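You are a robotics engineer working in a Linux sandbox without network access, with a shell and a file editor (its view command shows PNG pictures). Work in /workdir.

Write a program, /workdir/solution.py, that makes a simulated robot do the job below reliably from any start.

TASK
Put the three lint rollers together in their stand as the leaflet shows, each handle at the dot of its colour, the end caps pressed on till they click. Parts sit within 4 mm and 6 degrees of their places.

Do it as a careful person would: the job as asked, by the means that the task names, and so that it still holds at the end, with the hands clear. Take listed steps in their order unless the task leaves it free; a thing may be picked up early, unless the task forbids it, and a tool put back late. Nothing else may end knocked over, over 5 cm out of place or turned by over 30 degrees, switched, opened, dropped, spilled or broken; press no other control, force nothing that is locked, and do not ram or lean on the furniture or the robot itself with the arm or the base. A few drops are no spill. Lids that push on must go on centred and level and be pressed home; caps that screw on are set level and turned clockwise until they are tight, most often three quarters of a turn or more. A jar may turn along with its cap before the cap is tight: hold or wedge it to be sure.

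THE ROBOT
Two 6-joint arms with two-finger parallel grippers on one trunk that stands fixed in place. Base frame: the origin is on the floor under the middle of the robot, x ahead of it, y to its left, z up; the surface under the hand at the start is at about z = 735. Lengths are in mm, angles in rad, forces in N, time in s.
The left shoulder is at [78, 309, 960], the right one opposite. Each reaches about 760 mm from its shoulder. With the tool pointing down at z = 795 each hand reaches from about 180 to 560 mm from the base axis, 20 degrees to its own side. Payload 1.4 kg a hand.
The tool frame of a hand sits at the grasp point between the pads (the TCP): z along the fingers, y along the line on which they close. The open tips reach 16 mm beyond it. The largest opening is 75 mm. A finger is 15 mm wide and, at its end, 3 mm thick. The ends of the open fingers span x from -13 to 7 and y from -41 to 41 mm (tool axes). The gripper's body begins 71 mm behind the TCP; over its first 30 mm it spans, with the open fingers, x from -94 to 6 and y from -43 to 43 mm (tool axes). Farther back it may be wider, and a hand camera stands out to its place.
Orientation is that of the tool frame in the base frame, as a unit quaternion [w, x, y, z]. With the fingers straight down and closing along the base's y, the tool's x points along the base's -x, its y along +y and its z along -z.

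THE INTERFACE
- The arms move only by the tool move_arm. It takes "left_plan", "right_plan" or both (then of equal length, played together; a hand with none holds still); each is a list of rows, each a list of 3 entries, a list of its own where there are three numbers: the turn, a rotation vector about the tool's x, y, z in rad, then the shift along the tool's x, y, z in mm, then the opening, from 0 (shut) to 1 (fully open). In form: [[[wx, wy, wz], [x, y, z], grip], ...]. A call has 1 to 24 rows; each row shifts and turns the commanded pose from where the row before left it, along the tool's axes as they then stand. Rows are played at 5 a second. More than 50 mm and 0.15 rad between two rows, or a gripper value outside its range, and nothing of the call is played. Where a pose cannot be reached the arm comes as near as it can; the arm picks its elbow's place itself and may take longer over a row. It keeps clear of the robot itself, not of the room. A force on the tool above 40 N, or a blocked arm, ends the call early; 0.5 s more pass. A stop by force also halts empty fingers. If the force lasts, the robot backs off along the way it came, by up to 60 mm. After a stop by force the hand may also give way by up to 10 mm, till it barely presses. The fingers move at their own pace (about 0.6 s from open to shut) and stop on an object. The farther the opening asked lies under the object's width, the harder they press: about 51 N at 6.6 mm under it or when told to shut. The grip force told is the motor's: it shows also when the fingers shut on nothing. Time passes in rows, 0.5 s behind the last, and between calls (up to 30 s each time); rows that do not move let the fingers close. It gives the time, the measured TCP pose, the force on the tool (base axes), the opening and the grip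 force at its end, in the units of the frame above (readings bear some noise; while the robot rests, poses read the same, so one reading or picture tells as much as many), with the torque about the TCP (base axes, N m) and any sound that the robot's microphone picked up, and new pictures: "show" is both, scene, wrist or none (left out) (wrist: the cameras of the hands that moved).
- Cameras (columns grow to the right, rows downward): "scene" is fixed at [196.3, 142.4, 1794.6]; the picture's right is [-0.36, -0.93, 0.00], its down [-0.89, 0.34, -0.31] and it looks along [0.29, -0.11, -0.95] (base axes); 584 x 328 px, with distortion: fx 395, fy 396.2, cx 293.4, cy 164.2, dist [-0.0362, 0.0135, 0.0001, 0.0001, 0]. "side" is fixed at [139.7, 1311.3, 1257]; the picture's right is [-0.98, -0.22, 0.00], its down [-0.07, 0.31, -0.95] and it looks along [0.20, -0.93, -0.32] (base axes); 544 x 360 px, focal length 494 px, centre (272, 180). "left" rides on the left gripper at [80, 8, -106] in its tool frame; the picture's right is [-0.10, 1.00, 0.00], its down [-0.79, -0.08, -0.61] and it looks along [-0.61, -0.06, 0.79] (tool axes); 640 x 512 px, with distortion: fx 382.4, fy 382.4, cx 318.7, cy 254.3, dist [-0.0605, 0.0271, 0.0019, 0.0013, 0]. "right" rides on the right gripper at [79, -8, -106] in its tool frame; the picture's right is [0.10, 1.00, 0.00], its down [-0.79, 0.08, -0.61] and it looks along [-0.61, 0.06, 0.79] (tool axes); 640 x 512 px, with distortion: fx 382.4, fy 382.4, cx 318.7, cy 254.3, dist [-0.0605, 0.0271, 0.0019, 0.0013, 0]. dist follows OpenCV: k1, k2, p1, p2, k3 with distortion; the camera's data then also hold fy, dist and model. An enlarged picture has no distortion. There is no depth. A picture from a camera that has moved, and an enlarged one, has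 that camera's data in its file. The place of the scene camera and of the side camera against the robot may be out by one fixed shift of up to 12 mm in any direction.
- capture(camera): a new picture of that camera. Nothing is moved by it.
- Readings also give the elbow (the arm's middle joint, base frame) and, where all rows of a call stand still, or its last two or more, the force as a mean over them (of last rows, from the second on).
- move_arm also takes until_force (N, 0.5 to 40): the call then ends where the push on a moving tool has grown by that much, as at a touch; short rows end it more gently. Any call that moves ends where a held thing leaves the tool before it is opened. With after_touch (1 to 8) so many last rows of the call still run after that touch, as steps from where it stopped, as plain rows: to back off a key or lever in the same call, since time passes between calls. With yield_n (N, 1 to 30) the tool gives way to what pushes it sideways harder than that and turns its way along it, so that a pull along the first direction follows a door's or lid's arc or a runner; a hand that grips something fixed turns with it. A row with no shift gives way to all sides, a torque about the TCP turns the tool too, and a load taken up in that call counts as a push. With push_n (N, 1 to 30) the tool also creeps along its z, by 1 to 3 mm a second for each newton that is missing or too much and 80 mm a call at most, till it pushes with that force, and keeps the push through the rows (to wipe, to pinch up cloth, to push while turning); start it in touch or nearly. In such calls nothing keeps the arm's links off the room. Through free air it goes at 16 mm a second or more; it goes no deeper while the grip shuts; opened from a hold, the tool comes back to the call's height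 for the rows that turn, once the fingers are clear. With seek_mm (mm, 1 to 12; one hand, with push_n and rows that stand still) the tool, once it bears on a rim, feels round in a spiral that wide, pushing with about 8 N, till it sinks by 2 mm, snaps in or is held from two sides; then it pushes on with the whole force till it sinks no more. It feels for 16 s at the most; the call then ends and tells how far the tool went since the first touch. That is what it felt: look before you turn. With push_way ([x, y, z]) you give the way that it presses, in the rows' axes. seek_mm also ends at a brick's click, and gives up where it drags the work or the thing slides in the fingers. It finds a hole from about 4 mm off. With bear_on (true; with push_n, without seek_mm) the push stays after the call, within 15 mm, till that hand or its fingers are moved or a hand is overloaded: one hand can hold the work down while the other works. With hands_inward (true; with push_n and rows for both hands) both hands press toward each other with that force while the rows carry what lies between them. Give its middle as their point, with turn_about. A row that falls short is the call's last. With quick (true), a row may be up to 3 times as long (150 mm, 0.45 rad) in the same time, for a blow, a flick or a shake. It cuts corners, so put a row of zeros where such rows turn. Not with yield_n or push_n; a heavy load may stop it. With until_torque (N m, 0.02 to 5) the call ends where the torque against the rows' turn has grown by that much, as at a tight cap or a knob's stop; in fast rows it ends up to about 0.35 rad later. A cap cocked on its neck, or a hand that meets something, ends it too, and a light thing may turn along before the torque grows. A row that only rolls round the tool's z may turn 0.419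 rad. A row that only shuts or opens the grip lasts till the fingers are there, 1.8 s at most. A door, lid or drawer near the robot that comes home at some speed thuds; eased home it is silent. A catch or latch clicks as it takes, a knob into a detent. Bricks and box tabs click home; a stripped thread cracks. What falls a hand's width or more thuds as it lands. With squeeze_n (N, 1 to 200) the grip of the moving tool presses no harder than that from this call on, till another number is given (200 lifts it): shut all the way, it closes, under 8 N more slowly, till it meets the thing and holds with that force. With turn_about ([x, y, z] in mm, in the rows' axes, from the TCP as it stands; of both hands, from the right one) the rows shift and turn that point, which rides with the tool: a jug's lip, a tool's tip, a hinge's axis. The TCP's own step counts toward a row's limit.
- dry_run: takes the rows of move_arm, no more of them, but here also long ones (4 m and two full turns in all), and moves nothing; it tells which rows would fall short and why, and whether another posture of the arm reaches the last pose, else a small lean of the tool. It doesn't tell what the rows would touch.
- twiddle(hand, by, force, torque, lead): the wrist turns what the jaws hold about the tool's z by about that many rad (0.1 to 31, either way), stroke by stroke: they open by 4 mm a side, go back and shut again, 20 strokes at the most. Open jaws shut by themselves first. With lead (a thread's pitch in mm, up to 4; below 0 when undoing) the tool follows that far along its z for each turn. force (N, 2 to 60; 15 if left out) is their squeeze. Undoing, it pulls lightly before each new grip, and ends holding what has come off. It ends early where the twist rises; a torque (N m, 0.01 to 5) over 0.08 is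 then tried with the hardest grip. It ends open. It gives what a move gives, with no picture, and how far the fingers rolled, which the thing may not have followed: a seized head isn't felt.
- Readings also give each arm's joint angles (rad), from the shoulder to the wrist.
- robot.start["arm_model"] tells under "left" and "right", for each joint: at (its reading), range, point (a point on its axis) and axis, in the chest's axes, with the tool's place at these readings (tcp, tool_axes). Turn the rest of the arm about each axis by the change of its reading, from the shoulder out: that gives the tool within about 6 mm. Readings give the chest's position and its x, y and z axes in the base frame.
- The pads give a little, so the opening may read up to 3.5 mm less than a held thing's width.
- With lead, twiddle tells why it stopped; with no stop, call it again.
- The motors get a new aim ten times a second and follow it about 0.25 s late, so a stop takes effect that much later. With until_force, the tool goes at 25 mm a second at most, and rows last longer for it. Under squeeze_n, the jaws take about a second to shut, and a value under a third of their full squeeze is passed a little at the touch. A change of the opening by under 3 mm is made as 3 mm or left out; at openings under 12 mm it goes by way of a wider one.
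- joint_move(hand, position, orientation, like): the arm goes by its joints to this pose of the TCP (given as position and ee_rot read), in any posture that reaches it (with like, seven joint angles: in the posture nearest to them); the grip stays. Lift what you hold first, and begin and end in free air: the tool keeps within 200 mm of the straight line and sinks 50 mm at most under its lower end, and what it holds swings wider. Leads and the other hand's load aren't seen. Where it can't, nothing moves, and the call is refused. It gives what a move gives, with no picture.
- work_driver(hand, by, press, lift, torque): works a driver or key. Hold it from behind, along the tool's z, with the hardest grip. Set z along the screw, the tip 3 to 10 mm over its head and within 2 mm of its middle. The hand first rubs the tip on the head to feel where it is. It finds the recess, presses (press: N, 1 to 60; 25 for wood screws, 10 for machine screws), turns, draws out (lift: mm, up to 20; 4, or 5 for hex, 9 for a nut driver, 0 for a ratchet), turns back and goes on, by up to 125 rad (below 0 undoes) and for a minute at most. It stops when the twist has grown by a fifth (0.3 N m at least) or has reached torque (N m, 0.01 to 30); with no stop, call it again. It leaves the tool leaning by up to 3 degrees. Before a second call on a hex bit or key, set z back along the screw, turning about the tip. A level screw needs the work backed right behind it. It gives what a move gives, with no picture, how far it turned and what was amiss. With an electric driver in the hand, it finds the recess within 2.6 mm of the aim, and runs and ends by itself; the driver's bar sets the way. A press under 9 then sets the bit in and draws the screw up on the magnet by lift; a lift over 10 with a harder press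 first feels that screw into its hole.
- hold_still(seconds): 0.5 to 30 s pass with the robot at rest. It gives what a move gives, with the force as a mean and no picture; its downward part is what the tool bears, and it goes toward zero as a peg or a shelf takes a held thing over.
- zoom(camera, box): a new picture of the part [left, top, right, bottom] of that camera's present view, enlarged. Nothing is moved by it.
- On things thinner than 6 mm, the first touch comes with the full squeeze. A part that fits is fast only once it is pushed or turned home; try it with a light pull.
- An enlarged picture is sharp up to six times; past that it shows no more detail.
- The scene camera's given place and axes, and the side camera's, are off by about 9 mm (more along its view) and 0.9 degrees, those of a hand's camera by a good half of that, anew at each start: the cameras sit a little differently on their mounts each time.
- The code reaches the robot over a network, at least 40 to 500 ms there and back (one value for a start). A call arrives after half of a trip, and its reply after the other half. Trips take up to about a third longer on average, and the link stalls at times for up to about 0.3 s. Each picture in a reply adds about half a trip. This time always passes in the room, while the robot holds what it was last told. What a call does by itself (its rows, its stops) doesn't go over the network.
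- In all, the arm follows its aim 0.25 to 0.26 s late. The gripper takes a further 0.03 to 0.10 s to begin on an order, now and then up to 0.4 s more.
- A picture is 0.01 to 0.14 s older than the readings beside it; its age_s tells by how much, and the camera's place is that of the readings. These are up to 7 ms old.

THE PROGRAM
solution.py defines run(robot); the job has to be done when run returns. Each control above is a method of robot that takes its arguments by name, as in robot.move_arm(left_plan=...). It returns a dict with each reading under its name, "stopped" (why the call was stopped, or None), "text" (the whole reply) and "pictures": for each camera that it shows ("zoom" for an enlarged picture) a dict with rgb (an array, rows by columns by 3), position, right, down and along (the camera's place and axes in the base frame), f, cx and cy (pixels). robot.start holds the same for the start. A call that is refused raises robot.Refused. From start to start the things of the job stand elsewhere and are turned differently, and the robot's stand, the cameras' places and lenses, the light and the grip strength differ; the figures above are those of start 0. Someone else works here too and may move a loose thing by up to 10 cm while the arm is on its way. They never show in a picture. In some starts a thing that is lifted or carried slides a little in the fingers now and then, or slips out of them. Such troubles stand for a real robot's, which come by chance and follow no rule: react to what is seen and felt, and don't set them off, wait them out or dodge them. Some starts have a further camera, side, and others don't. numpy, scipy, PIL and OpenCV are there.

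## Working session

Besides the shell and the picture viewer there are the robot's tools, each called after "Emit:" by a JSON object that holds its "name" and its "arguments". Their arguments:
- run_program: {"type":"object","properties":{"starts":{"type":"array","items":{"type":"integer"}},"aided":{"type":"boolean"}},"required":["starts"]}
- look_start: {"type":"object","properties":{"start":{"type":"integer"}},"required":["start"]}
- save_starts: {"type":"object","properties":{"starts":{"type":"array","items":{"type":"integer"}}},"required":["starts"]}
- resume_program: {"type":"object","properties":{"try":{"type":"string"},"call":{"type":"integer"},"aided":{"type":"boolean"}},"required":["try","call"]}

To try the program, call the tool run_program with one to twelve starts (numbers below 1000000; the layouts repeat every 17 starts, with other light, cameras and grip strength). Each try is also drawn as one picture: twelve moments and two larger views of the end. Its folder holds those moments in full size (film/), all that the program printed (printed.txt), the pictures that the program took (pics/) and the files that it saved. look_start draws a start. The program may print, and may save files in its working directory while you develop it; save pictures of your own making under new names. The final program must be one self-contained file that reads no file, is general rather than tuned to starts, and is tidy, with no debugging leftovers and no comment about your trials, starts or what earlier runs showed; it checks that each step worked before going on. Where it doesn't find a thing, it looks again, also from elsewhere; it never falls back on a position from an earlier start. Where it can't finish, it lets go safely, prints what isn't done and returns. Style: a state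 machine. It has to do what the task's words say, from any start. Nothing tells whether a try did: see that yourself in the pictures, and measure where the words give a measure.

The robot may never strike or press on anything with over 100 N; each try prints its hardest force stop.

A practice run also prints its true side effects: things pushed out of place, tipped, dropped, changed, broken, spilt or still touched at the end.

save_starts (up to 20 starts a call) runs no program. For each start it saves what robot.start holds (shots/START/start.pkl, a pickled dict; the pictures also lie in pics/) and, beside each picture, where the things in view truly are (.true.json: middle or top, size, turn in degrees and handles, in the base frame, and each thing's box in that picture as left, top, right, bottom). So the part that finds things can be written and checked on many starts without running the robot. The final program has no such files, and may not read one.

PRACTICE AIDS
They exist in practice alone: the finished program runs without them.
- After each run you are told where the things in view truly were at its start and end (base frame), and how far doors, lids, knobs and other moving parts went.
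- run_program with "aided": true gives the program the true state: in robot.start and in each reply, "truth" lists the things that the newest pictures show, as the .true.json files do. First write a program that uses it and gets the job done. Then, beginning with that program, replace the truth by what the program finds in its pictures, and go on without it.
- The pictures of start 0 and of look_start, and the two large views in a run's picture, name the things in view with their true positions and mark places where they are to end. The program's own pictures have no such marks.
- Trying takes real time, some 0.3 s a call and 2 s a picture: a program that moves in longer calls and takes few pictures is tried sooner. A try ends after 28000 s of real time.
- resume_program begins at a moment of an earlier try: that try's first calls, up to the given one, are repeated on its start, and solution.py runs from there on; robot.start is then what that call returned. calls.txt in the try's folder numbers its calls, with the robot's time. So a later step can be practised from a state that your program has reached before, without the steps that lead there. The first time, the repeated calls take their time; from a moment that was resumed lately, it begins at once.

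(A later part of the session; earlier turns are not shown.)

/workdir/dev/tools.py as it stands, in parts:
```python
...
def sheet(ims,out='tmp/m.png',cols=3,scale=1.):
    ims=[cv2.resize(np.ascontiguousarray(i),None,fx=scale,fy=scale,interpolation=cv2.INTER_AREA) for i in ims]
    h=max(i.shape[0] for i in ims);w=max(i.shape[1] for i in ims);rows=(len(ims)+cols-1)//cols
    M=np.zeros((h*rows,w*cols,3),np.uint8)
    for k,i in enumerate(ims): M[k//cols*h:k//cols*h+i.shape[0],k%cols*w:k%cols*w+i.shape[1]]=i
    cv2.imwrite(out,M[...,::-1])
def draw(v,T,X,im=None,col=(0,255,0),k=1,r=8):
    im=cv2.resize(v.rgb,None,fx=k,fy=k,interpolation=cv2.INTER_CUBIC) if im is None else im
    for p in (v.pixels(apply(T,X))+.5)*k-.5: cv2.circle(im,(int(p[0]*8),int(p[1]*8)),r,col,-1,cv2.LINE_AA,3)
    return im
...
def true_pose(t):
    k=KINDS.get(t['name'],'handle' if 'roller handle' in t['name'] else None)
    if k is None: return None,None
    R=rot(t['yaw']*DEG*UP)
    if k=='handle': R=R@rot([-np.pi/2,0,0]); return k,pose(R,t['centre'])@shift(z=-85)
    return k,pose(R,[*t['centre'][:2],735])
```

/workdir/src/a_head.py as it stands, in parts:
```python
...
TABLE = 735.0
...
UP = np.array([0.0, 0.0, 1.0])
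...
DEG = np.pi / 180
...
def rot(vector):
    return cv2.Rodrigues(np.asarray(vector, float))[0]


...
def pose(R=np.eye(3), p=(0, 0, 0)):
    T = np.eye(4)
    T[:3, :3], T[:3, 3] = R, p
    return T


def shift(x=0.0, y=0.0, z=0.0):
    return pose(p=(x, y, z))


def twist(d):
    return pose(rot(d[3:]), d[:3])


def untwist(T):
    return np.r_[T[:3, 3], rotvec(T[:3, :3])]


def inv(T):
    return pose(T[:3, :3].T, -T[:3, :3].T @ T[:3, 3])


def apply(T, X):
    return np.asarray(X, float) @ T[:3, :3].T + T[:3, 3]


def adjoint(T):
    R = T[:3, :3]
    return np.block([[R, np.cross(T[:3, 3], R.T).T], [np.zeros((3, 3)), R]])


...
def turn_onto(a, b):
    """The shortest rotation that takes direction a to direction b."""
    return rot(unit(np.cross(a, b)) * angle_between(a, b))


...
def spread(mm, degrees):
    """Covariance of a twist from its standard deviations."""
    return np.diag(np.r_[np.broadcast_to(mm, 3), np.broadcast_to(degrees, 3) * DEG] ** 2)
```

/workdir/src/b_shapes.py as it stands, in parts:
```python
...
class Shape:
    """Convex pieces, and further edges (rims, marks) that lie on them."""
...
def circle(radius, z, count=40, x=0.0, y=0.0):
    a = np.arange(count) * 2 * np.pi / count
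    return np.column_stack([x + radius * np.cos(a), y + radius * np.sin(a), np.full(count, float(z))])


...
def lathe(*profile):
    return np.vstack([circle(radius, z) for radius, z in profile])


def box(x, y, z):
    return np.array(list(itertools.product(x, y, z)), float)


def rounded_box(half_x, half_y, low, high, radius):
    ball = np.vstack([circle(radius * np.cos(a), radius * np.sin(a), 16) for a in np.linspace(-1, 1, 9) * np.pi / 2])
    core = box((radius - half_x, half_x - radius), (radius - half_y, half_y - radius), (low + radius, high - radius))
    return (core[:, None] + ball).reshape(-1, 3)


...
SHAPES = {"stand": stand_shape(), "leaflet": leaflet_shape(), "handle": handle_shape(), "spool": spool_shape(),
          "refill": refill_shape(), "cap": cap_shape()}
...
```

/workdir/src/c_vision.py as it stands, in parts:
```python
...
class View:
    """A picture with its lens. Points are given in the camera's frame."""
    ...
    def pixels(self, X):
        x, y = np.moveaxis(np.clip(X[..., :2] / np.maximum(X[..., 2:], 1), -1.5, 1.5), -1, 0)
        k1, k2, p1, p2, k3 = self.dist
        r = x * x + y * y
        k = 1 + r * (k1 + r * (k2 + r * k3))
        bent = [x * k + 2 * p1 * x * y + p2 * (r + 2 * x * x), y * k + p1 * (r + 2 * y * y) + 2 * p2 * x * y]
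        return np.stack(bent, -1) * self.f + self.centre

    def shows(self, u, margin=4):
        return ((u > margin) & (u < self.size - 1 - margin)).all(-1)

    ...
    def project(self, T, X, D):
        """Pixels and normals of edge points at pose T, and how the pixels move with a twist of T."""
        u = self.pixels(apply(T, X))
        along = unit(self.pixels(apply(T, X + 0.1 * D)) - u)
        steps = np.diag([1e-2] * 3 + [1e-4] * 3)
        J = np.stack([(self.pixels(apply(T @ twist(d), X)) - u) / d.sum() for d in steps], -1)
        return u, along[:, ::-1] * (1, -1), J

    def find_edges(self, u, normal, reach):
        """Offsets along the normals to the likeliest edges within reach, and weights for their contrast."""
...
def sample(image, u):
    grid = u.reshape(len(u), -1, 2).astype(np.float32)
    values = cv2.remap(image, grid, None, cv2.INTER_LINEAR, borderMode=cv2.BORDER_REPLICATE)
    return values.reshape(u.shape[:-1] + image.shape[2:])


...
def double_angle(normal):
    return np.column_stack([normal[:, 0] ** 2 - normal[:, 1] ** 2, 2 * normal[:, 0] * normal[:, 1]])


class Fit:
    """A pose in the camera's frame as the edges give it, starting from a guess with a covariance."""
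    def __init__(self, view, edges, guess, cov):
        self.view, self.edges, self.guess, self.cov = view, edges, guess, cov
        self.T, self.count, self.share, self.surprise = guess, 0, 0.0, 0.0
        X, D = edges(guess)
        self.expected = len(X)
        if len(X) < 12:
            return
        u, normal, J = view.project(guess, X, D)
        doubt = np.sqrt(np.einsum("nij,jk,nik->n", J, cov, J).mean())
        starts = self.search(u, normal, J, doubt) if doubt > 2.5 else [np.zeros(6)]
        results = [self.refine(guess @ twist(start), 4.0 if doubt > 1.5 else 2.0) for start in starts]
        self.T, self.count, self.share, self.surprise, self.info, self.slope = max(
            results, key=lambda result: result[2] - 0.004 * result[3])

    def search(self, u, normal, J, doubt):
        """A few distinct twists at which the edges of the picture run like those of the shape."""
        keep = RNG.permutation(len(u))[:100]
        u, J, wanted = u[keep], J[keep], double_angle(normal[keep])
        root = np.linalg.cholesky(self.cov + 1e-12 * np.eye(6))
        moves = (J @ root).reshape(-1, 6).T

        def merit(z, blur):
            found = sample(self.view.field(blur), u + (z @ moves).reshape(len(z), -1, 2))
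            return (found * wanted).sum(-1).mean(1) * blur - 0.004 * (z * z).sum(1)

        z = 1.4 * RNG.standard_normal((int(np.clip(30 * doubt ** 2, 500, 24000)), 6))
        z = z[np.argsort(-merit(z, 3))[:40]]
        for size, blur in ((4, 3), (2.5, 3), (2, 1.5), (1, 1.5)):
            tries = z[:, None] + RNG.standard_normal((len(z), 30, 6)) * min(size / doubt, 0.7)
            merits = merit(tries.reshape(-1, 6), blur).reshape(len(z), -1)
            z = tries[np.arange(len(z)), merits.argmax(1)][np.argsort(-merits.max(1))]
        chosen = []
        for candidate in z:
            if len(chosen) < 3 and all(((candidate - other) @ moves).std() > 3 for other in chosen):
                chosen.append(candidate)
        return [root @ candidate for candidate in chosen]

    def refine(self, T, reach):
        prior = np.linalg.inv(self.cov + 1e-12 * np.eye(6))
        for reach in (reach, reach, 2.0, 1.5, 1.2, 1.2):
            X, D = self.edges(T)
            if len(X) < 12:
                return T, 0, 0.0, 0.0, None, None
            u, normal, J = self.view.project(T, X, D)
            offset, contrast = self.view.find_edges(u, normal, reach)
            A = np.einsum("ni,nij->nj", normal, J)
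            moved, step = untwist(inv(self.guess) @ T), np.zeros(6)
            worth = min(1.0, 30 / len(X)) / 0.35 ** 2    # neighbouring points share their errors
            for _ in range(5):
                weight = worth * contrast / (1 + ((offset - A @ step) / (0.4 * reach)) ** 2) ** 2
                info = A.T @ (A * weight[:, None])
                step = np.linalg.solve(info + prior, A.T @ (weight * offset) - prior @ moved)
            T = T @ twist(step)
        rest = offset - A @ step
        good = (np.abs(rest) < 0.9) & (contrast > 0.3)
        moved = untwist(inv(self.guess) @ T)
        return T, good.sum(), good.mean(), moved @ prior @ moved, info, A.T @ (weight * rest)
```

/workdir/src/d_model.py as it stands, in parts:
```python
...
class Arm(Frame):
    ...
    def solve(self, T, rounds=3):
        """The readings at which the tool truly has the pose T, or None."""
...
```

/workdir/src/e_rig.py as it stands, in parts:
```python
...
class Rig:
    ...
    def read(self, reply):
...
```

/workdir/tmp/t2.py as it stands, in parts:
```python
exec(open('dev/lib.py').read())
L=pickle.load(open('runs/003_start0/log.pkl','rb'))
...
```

```bash
cd /workdir; cat runs/006_start0/dev.txt; ls runs/006_start0; cut -c1-150 runs/006_start0/calls.txt | head -8; grep -v '^[a-z_ ]*:' runs/006_start0/printed.txt | head
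```

```text
left jump [ 0.3  -0.35 -0.35  0.11  0.82 -0.29]
left back [0.31 0.27 1.14 0.12 0.42 0.29]
left forth [-0.17 -0.52 -0.75 -0.01 -0.3  -0.28]
right jump [ 0.    0.96 -0.63 -0.91 -0.2   0.28]
right back [0.33 0.69 0.46 0.28 0.28 0.52]
right forth [-0.32 -0.53 -0.14 -0.42 -0.22 -0.4 ]
calls.txt
dev.txt
film
film.png
over.pkl
over.png
pics
printed.txt
solution.py
1 1.2 s joint_move
2 2.4 s move_arm
3 3.6 s move_arm
4 5.3 s joint_move
5 6.5 s move_arm
6 7.7 s move_arm
7 7.7 s zoom
8 7.8 s zoom
```

View /workdir/runs/006_start0/over.png

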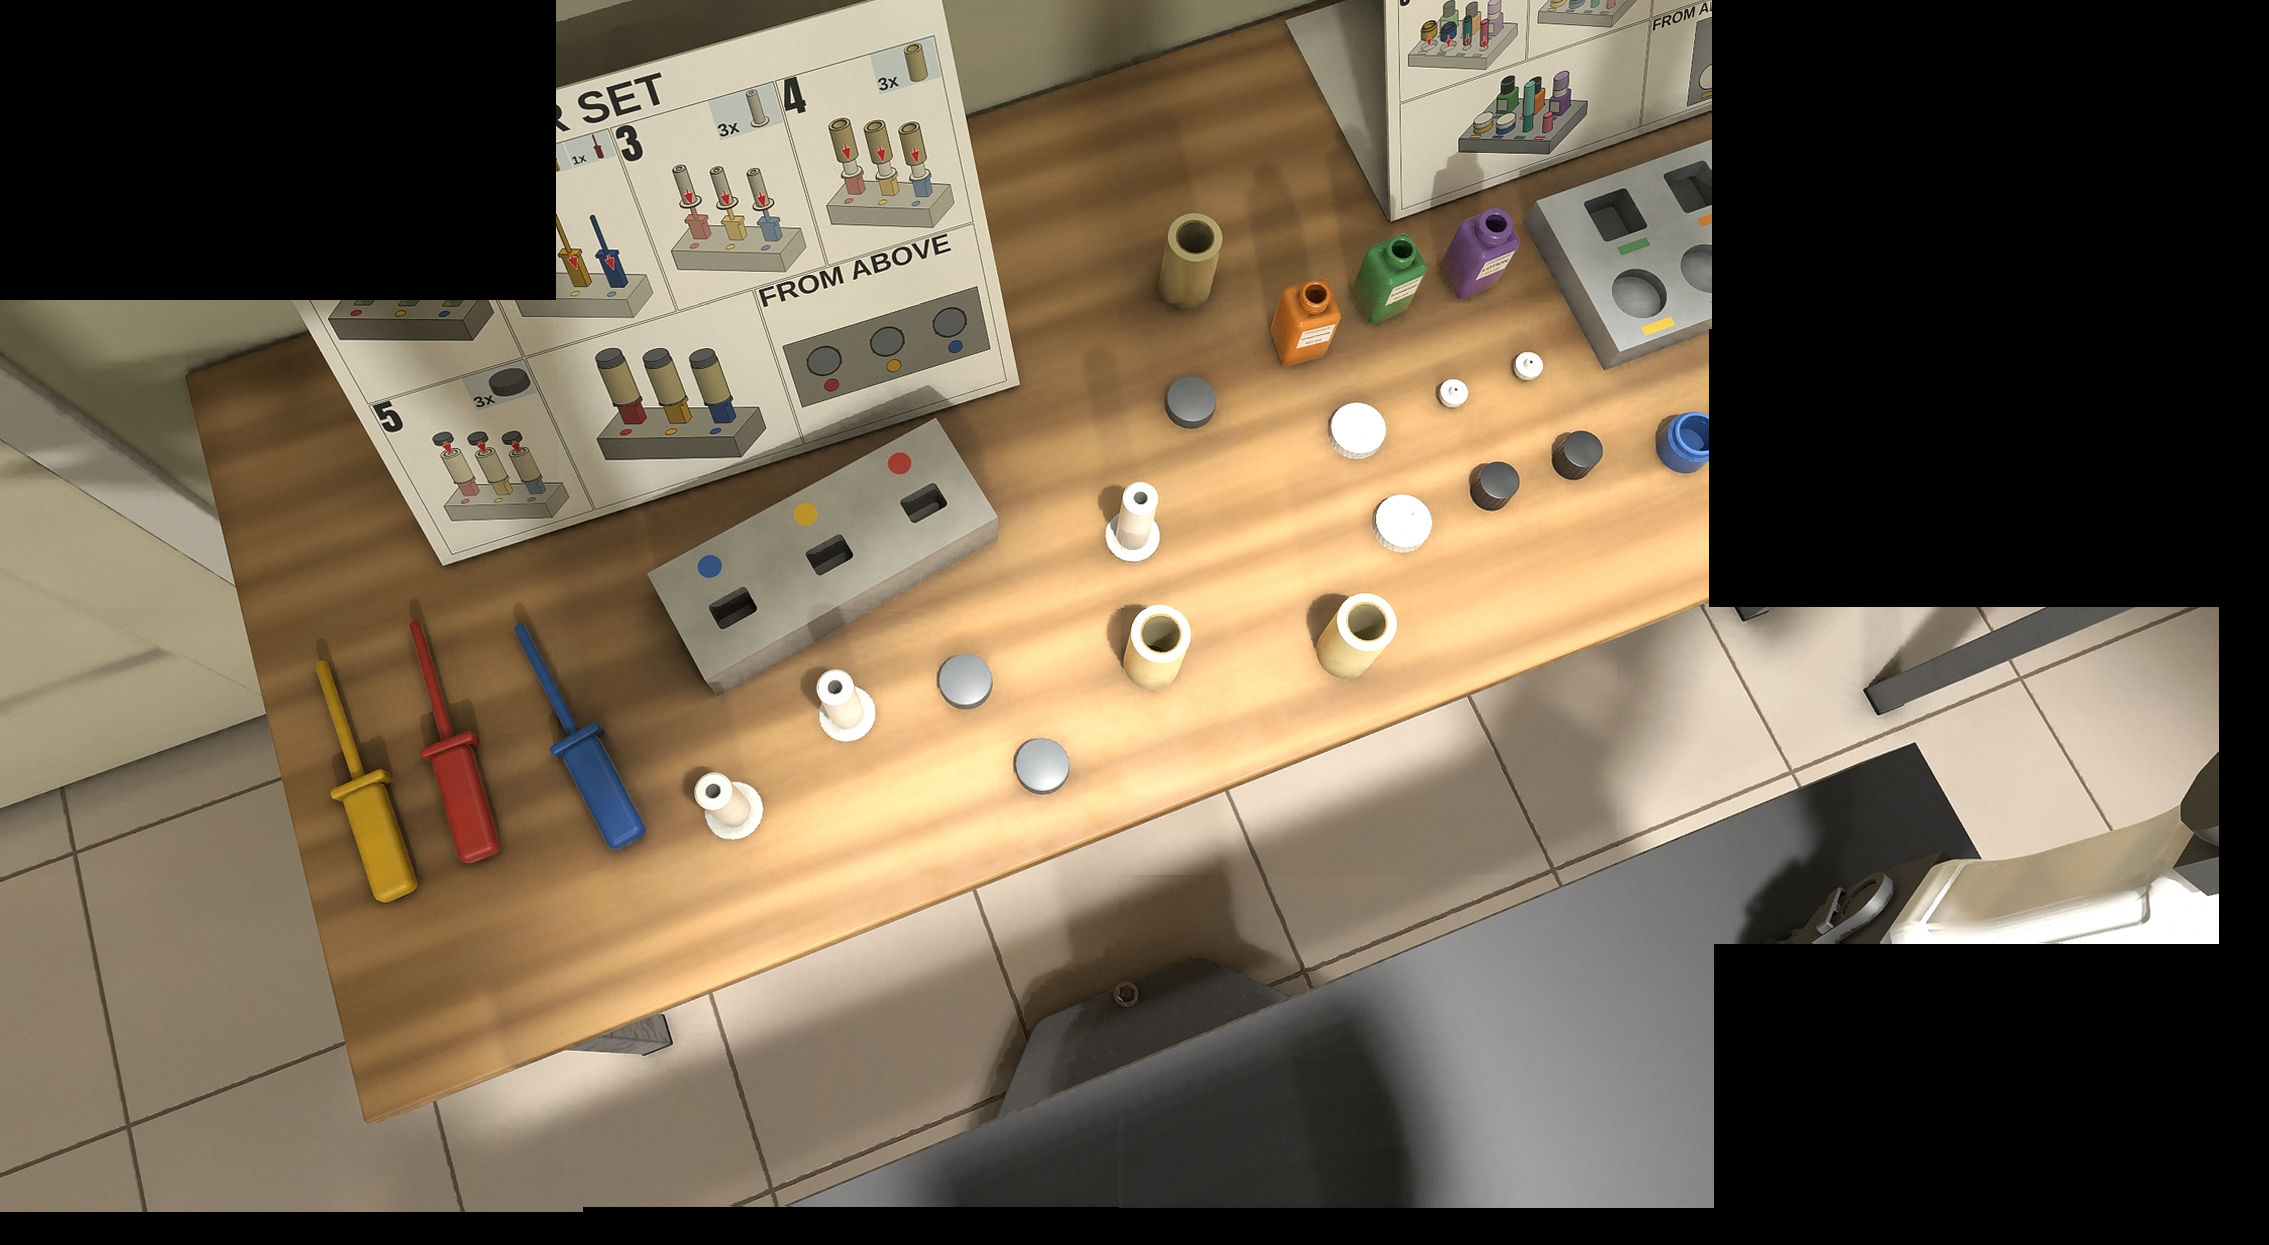

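```bash
cd /workdir; cat >> src/c_vision.py <<'E'


def sweep(view, eye, shape, rest, turns, area, count):
    """Poses on the table at which the shape's edges run like those in the picture, the likeliest first."""
    (near, far), (right, left) = area
    grid = box(np.arange(-60, 60, 3), np.arange(-60, 60, 3), [0])
    field, found = view.field(3), []
    for x, y, turn in itertools.product(np.arange(near + 60, far + 60, 120), np.arange(right + 60, left + 60, 120), turns):
        placed = pose(rot(turn * UP), (x, y, TABLE)) @ rest
        T = inv(eye) @ placed
        if T[2, 3] < 50 or not view.shows(view.pixels(T[:3, 3]), -90 * view.f[0] / T[2, 3]):
            continue
        X, D = shape.edges(inv(T)[:3, 3])
        keep = np.linspace(0, len(X) - 1, 64).astype(int)
        u, normal, J = view.project(T, X[keep], D[keep])
        moves = (grid @ placed[:3, :3] @ J[..., :3].reshape(-1, 3).T).reshape(len(grid), -1, 2)
        merit = sample(field, u + moves).reshape(len(grid), -1) @ double_angle(normal).ravel()
        peaks = np.flatnonzero(merit == cv2.dilate(merit.reshape(40, 40), np.ones((9, 9))).ravel())
        found += [(merit[k], shift(*grid[k]) @ placed) for k in peaks[np.argsort(-merit[peaks])[:4]]]
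    chosen = []
    for _, T in sorted(found, key=lambda entry: -entry[0]):
        if len(chosen) < count and all(np.linalg.norm(T[:3, 3] - other[:3, 3]) > 15 for other in chosen):
            chosen.append(T)
    return chosen
E
cat > dev/lib.py <<'E'
import glob
exec(''.join(open(f).read() for f in sorted(glob.glob('/workdir/src/*.py')))+open('/workdir/dev/tools.py').read())
E
cat > tmp/t.py <<'E'
exec(open('dev/lib.py').read())
d=pickle.load(open('runs/006_start0/over.pkl','rb'));v=View(dict(rgb=cv2.imread('runs/006_start0/over.png')[...,::-1].copy(),**d));eye=d['T']
LY=pose(np.array([[0,0,1],[1,0,0],[0,1,0.]]),(-85,0,9))
im=v.rgb.copy();out=[]
for kind,rest,turns,n in [('stand',np.eye(4),np.arange(0,360,5)*DEG,3),('handle',LY,np.arange(0,360,7.5)*DEG,8),('spool',np.eye(4),[0],7),('refill',np.eye(4),[0],7),('cap',np.eye(4),[0],9),('leaflet',np.eye(4),[0],3)]:
    t0=time.time();C=sweep(v,eye,SHAPES[kind],rest,turns,((160,780),(-330,650)),n);print(kind,time.time()-t0)
    for W in C:
        def edges(T):
            X,D=SHAPES[kind].edges(inv(T)[:3,3]);ok=v.shows(v.pixels(apply(T,X)));return X[ok],D[ok]
        A=adjoint(inv(rest));G=inv(eye)@W
        f=Fit(v,edges,G,A@spread((3,3,8),(1,1,3 if len(turns)>1 else 0))@A.T)
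        Wf=eye@f.T;print('  ',apply(Wf,SHAPES[kind].centre),f.count,round(f.share,2),round(f.surprise,1))
        if f.share>.5: draw(v,f.T,edges(f.T)[0],im);out.append((kind,f.T))
sheet([im[150:950,250:1600]],cols=1,scale=1.3);pickle.dump(out,open('tmp/fits2.pkl','wb'))
E
python3 tmp/t.py
```

```text
stand 7.580437183380127
   [557.7  153.73 769.69] 256 0.99 4.4
   [571.    82.53 766.32] 144 0.56 2.4
   [546.87 224.62 766.58] 148 0.57 2.5
handle 6.514266729354858
   [508.62 354.29 738.88] 138 0.76 1.4
   [533.02 433.13 746.81] 126 0.7 0.4
   [530.77 496.87 739.5 ] 151 0.84 3.0
   [657.13  74.36 745.43] 86 0.48 1.0
   [ 308.07 -132.52  741.59] 47 0.26 1.4
   [659.7  212.98 747.61] 63 0.35 1.1
   [531.08 477.95 749.67] 52 0.29 1.8
   [ 307.19 -128.77  743.4 ] 48 0.26 5.1
spool 0.11883687973022461
   [506.11 -51.81 775.68] 119 0.92 0.9
   [457.04 177.31 776.61] 124 0.96 0.5
   [421.91 269.07 775.55] 120 0.93 1.0
   [419.59 -31.01 769.41] 46 0.35 26.9
   [838.01 241.77 775.4 ] 41 0.32 0.5
   [ 377.18 -157.93  773.69] 56 0.43 92.7
   [351.14 736.79 781.51] 13 0.19 78.0
refill 0.11499881744384766
   [414.74 -28.11 782.39] 144 0.88 12640.8
   [ 374.46 -153.59  782.45] 160 0.98 4.3
   [ 670.56 -159.82  779.8 ] 129 0.79 3.1
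   [ 595.36 -219.08  776.51] 46 0.28 6.1
   [433.3   99.51 767.56] 61 0.37 0.5
   [365.25  71.13 764.67] 60 0.37 877.0
   [416.79 266.66 768.19] 53 0.33 1694.7
cap 0.10544133186340332
   [449.93  94.52 733.88] 85 0.98 118.9
   [374.64  69.02 751.64] 58 0.67 2.8
   [ 386.76 -177.71  743.93] 31 0.36 0.4
   [432.83 -39.83 742.93] 36 0.41 0.2
   [ 586.17 -129.91  734.79] 82 0.94 2.9
   [ 519.4  -231.61  743.65] 34 0.39 0.3
   [ 446.54 -302.77  742.83] 34 0.39 15.5
   [ 443.81 -231.74  743.91] 35 0.4 0.7
   [ 706.1  -182.69  741.3 ] 28 0.32 4.7
leaflet 0.12604594230651855
   [743.91 182.01 870.8 ] 47 0.44 90.5
   [419.24 218.   862.85] 48 0.39 7.9
   [415.74 169.16 857.86] 45 0.36 4.9
```

View /workdir/tmp/m.png

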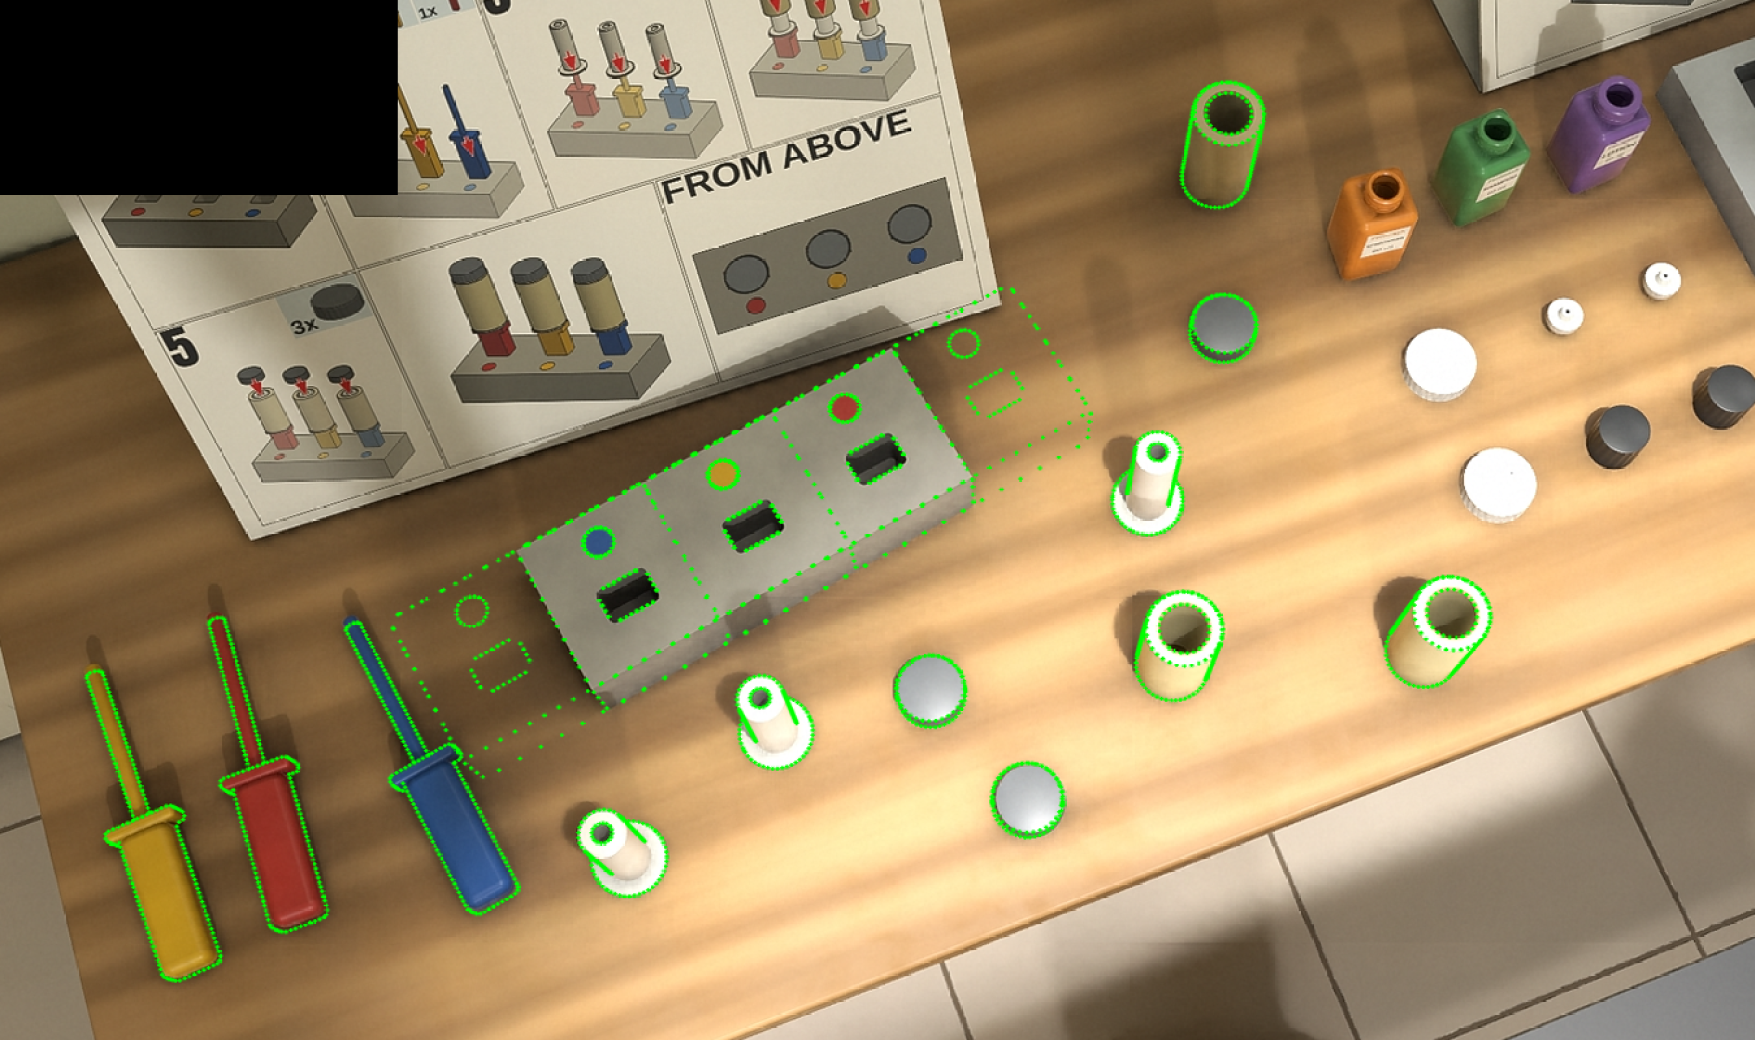

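```bash
cd /workdir; python3 - <<'E'
s=open('src/c_vision.py').read()
s=s.replace("self.view, self.edges, self.guess, self.cov = view, edges, guess, cov","self.view, self.edges, self.guess, self.cov = view, edges, guess, cov + spread(0.1, 0.15)")
s=s.replace("self.cov + 1e-12 * np.eye(6)","self.cov")
open('src/c_vision.py','w').write(s)
E
cat > dev/dims.py <<'E'
# joint fit of shape dimensions: obs = list of (view, T, cov, visible(view,T,X)->mask)
def dimfit(make,dims,free,obs,iters=8,reach=(3,3,2,2,1.5,1.5,1.2,1.2),sig=1.5):
    dims=dict(dims);Ts=[o[1].copy() for o in obs];d0=dict(dims)
    for it in range(iters):
        S=make(**dims);Sk=[make(**{**dims,k:dims[k]+.2}) for k in free]
        n=len(free);N=n+6*len(obs);Hh=np.zeros((N,N));g=np.zeros(N);sh=[]
        Hh[:n,:n]=np.eye(n)/sig**2;g[:n]=[(d0[k]-dims[k])/sig**2 for k in free]
        for i,(v,G,cov,vis) in enumerate(obs):
            T=Ts[i];eye=inv(T)[:3,3];X,D=S.edges(eye);ok=v.shows(v.pixels(apply(T,X)))
            if vis: ok&=vis(v,T,X)
            X,D=X[ok],D[ok];u,nr,J=v.project(T,X,D);off,c=v.find_edges(u,nr,reach[min(it,len(reach)-1)])
            A=np.zeros((len(X),N));A[:,n+6*i:n+6*i+6]=np.einsum('ni,nij->nj',nr,J)
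            for k,s2 in enumerate(Sk):
                X2,D2=s2.edges(eye);u2,n2,_=v.project(T,X2,D2)
                j=(np.linalg.norm(X[:,None]-X2,axis=-1)+3*(1-np.abs(D@D2.T))).argmin(1)
                A[:,k]=((u2[j]-u)*n2[j]).sum(1)*np.sign((n2[j]*nr).sum(1))/.2*(np.linalg.norm(X-X2[j],axis=1)<2.5)
                A[:,k]=np.clip(A[:,k],-2*v.f[0]/T[2,3],2*v.f[0]/T[2,3])
            w=c/(1+(off/(.6*reach[min(it,len(reach)-1)]))**2)**2/.3**2;Hh+=A.T@(A*w[:,None]);g+=A.T@(w*off);sh.append((np.abs(off)<.6).mean())
            P=np.linalg.inv(cov);sl=slice(n+6*i,n+6*i+6);Hh[sl,sl]+=P;g[sl]-=P@untwist(inv(G)@T)
        x=np.linalg.solve(Hh,g)
        for k,dk in zip(free,x): dims[k]+=np.clip(dk,-1,1)
        Ts=[T@twist(x[n+6*i:n+6*i+6]) for i,T in enumerate(Ts)]
    sd=np.sqrt(np.diag(np.linalg.inv(Hh)))[:n]
    print({k:f'{dims[k]:.2f}±{s:.2f}' for k,s in zip(free,sd)},'share',np.round(np.mean(sh),2))
    return dims,Ts
def crop(v,T,X,size=480):
    u=v.pixels(apply(T,X));k=min(7,(size-20)/(np.ptp(u,axis=0).max()+16));c=(u.min(0)+u.max(0))/2
    M=np.array([[k,0,size/2-k*c[0]],[0,k,size/2-k*c[1]]]);im=cv2.warpAffine(v.rgb,M,(size,size),flags=cv2.INTER_CUBIC)
    for p in (u-c)*k+size/2: cv2.circle(im,(int(p[0]*8),int(p[1]*8)),7,(0,255,0),-1,cv2.LINE_AA,3)
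    return im
E
cat > tmp/t.py <<'E'
exec(open('dev/lib.py').read());exec(open('dev/dims.py').read())
from scipy.optimize import least_squares
d=pickle.load(open('runs/006_start0/over.pkl','rb'));v=View(dict(rgb=cv2.imread('runs/006_start0/over.png')[...,::-1].copy(),**d));eye=d['T']
F=pickle.load(open('tmp/fits2.pkl','rb'));F=[F[0]]+F[3:]
tr=[true_pose(t) for f in glob.glob('shots/0/pics/*.true.json') for t in json.load(open(f))['things']]
P=[];U=[]
for k,T in F:
    if k=='handle': continue
    W=min([w for kk,w in tr if kk==k],key=lambda w:np.linalg.norm(w[:2,3]+20-(eye@T)[:2,3]))
    for z in {'stand':[46],'spool':[0,79],'refill':[0,75],'cap':[13]}[k]:
        P.append(apply(W,(0,0,z)));U.append(v.pixels(apply(T,(0,0,z))))
P=np.array(P);U=np.array(U)
r=least_squares(lambda x:np.r_[(v.pixels(apply(inv(eye@twist(x)),P))-U).ravel(),x/[20,20,20,.04,.04,.04]],np.zeros(6));print(r.x,np.std(r.fun));eye=eye@twist(r.x)
obs={}
for k,T in F:
    W=eye@T;c=apply(W,SHAPES[k].centre);zc={'handle':744}.get(k,735+SHAPES[k].centre[2]);c2=eye[:3,3]+(c-eye[:3,3])*(zc-eye[2,3])/(c[2]-eye[2,3]);print(k,c2,c[2]-zc)
    up=1 if k=='handle' else 2;R=turn_onto(W[:3,up],UP)@W[:3,:3];W=pose(R,c2-R@SHAPES[k].centre)
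    s=np.ones(3)*3;s[up]=.3;a=np.ones(3)*.1;a[up]=2 if k in('handle','stand') else .01
    obs.setdefault(k,[]).append((v,inv(eye)@W,spread(s,a),None))
def handle_shape(hx=13, hy=9, r=4, c0=78, c1=84, cr=2.5, rod=4, ch=.8, cy=9,L=170,cx=18):
    return Shape([rounded_box(hx, hy, 0, c0 + r, r), rounded_box(cx, cy, c0, c1, cr),lathe((rod, c1 - 1), (rod, L - ch), (rod - ch, L))])
D,Ts=dimfit(handle_shape,dict(hx=13,r=4,c0=77,c1=83,cr=2.5,rod=4,L=171,cx=18),['hx','r','c0','c1','rod','L','cx'],obs['handle'],iters=12,sig=3)
S=handle_shape(**D);ims=[crop(v,T,S.edges(inv(T)[:3,3])[0],640) for T in Ts]
dimfit(spool_shape,dict(r=11.5,b=4.8,R=19,fl=3),['r','b','R','fl'],obs['spool'])
dimfit(refill_shape,dict(b=12.3,R=19),['b','R'],obs['refill'])
dimfit(cap_shape,dict(R=18,h=13),['R','h'],obs['cap'])
sheet(ims)
E
python3 tmp/t.py
```

```text
[13.08  8.41  6.69 -0.    0.01  0.  ] 0.5297601015870808
stand [540.11 132.15 758.  ] 0.0398093865702549
handle [486.3  329.14 744.  ] -18.375406153058293
handle [512.79 408.4  744.  ] -11.393388775602716
handle [508.35 468.85 744.  ] -19.307396669795594
spool [485.33 -71.47 774.5 ] -8.089207088401167
spool [437.33 156.   774.5 ] -9.040881788920501
spool [402.52 246.88 774.5 ] -10.747278488890856
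refill [396.71 -49.16 772.5 ] 1.044145719076596
refill [ 356.16 -175.07  772.5 ] 2.625254671957123
refill [ 650.8  -181.09  772.5 ] -2.107140388689686
cap [427.69  74.04 741.5 ] -17.909317477198556
cap [356.67  47.97 741.5 ] 0.6466983266792568
cap [ 561.49 -147.69  741.5 ] -15.792258075188556
{'hx': '12.33±0.05', 'r': '4.23±0.22', 'c0': '77.61±0.06', 'c1': '83.97±0.08', 'rod': '3.87±0.01', 'L': '171.90±0.12', 'cx': '17.65±0.04'} share 0.85
{'r': '11.53±0.01', 'b': '4.40±0.03', 'R': '18.79±0.03', 'fl': '2.12±0.19'} share 0.95
{'b': '12.41±0.03', 'R': '19.12±0.01'} share 0.88
{'R': '17.67±0.02', 'h': '13.32±0.19'} share 0.71
```

View /workdir/tmp/m.png

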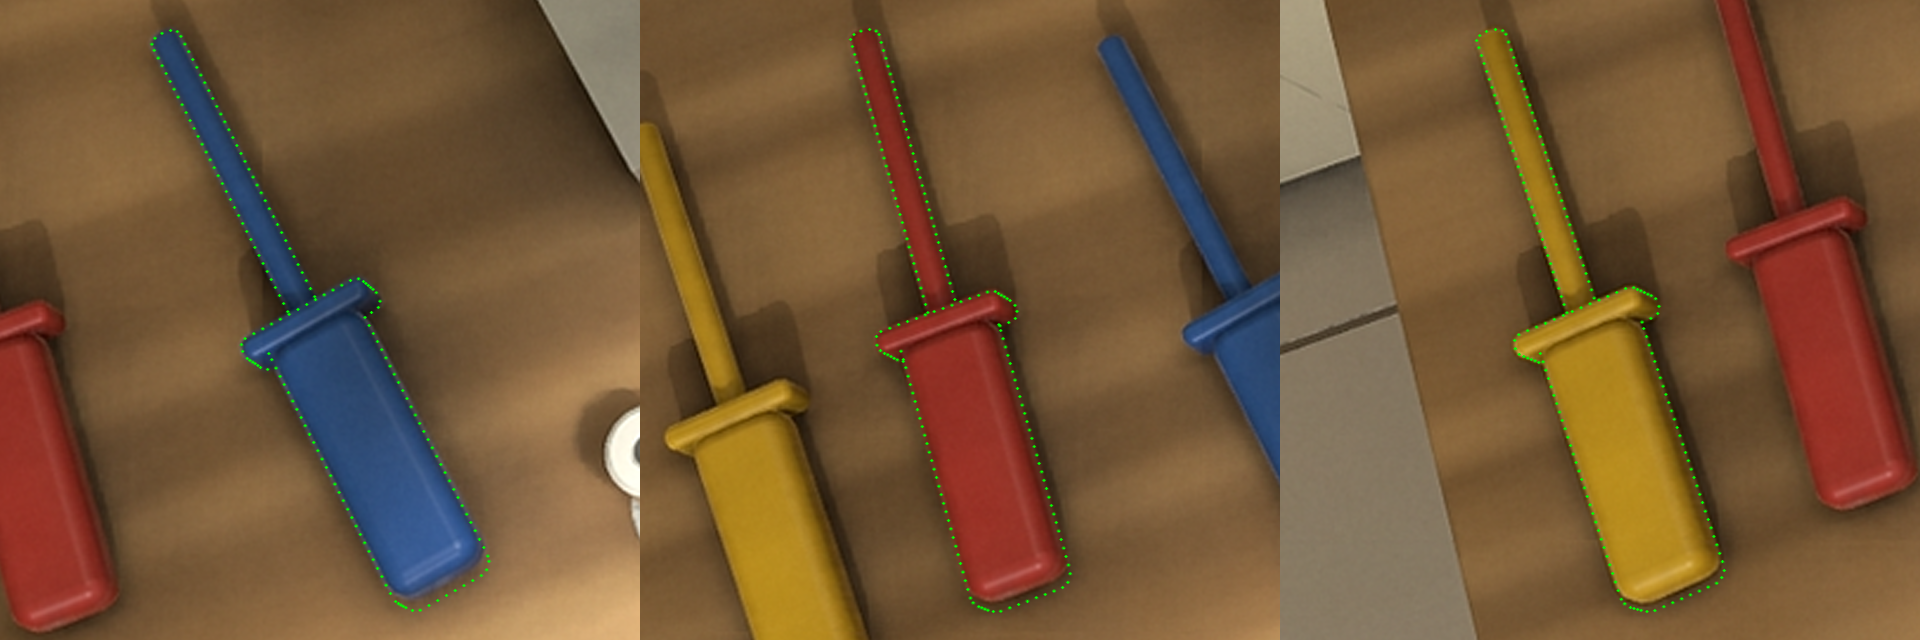

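```bash
cd /workdir; sed -i "s/dict(hx=13,r=4,c0=77,c1=83,cr=2.5,rod=4,L=171,cx=18),\['hx','r','c0','c1','rod','L','cx'\],obs\['handle'\]/dict(hx=12.5,r=4,c0=75,c1=81,cr=2.5,rod=4,L=169,cx=18),['hx','r','c0','c1','rod','L','cx','cr'],[(a,b@shift(z=3),c,d) for a,b,c,d in obs['handle']]/" tmp/t.py; python3 tmp/t.py | tail -4 | head -1; python3 - <<'E'
import cv2
im=cv2.imread('/workdir/tmp/m.png');cv2.imwrite('/workdir/tmp/m.png',im[:,130:1780][:,np.r_[0:400,690:960,1320:1620]] if (np:=__import__('numpy')) else 0)
E
```

```text
{'hx': '12.40±0.02', 'r': '4.56±0.08', 'c0': '74.54±0.07', 'c1': '81.23±0.05', 'rod': '3.87±0.01', 'L': '168.96±0.10', 'cx': '17.87±0.04', 'cr': '3.18±0.05'} share 0.9
```

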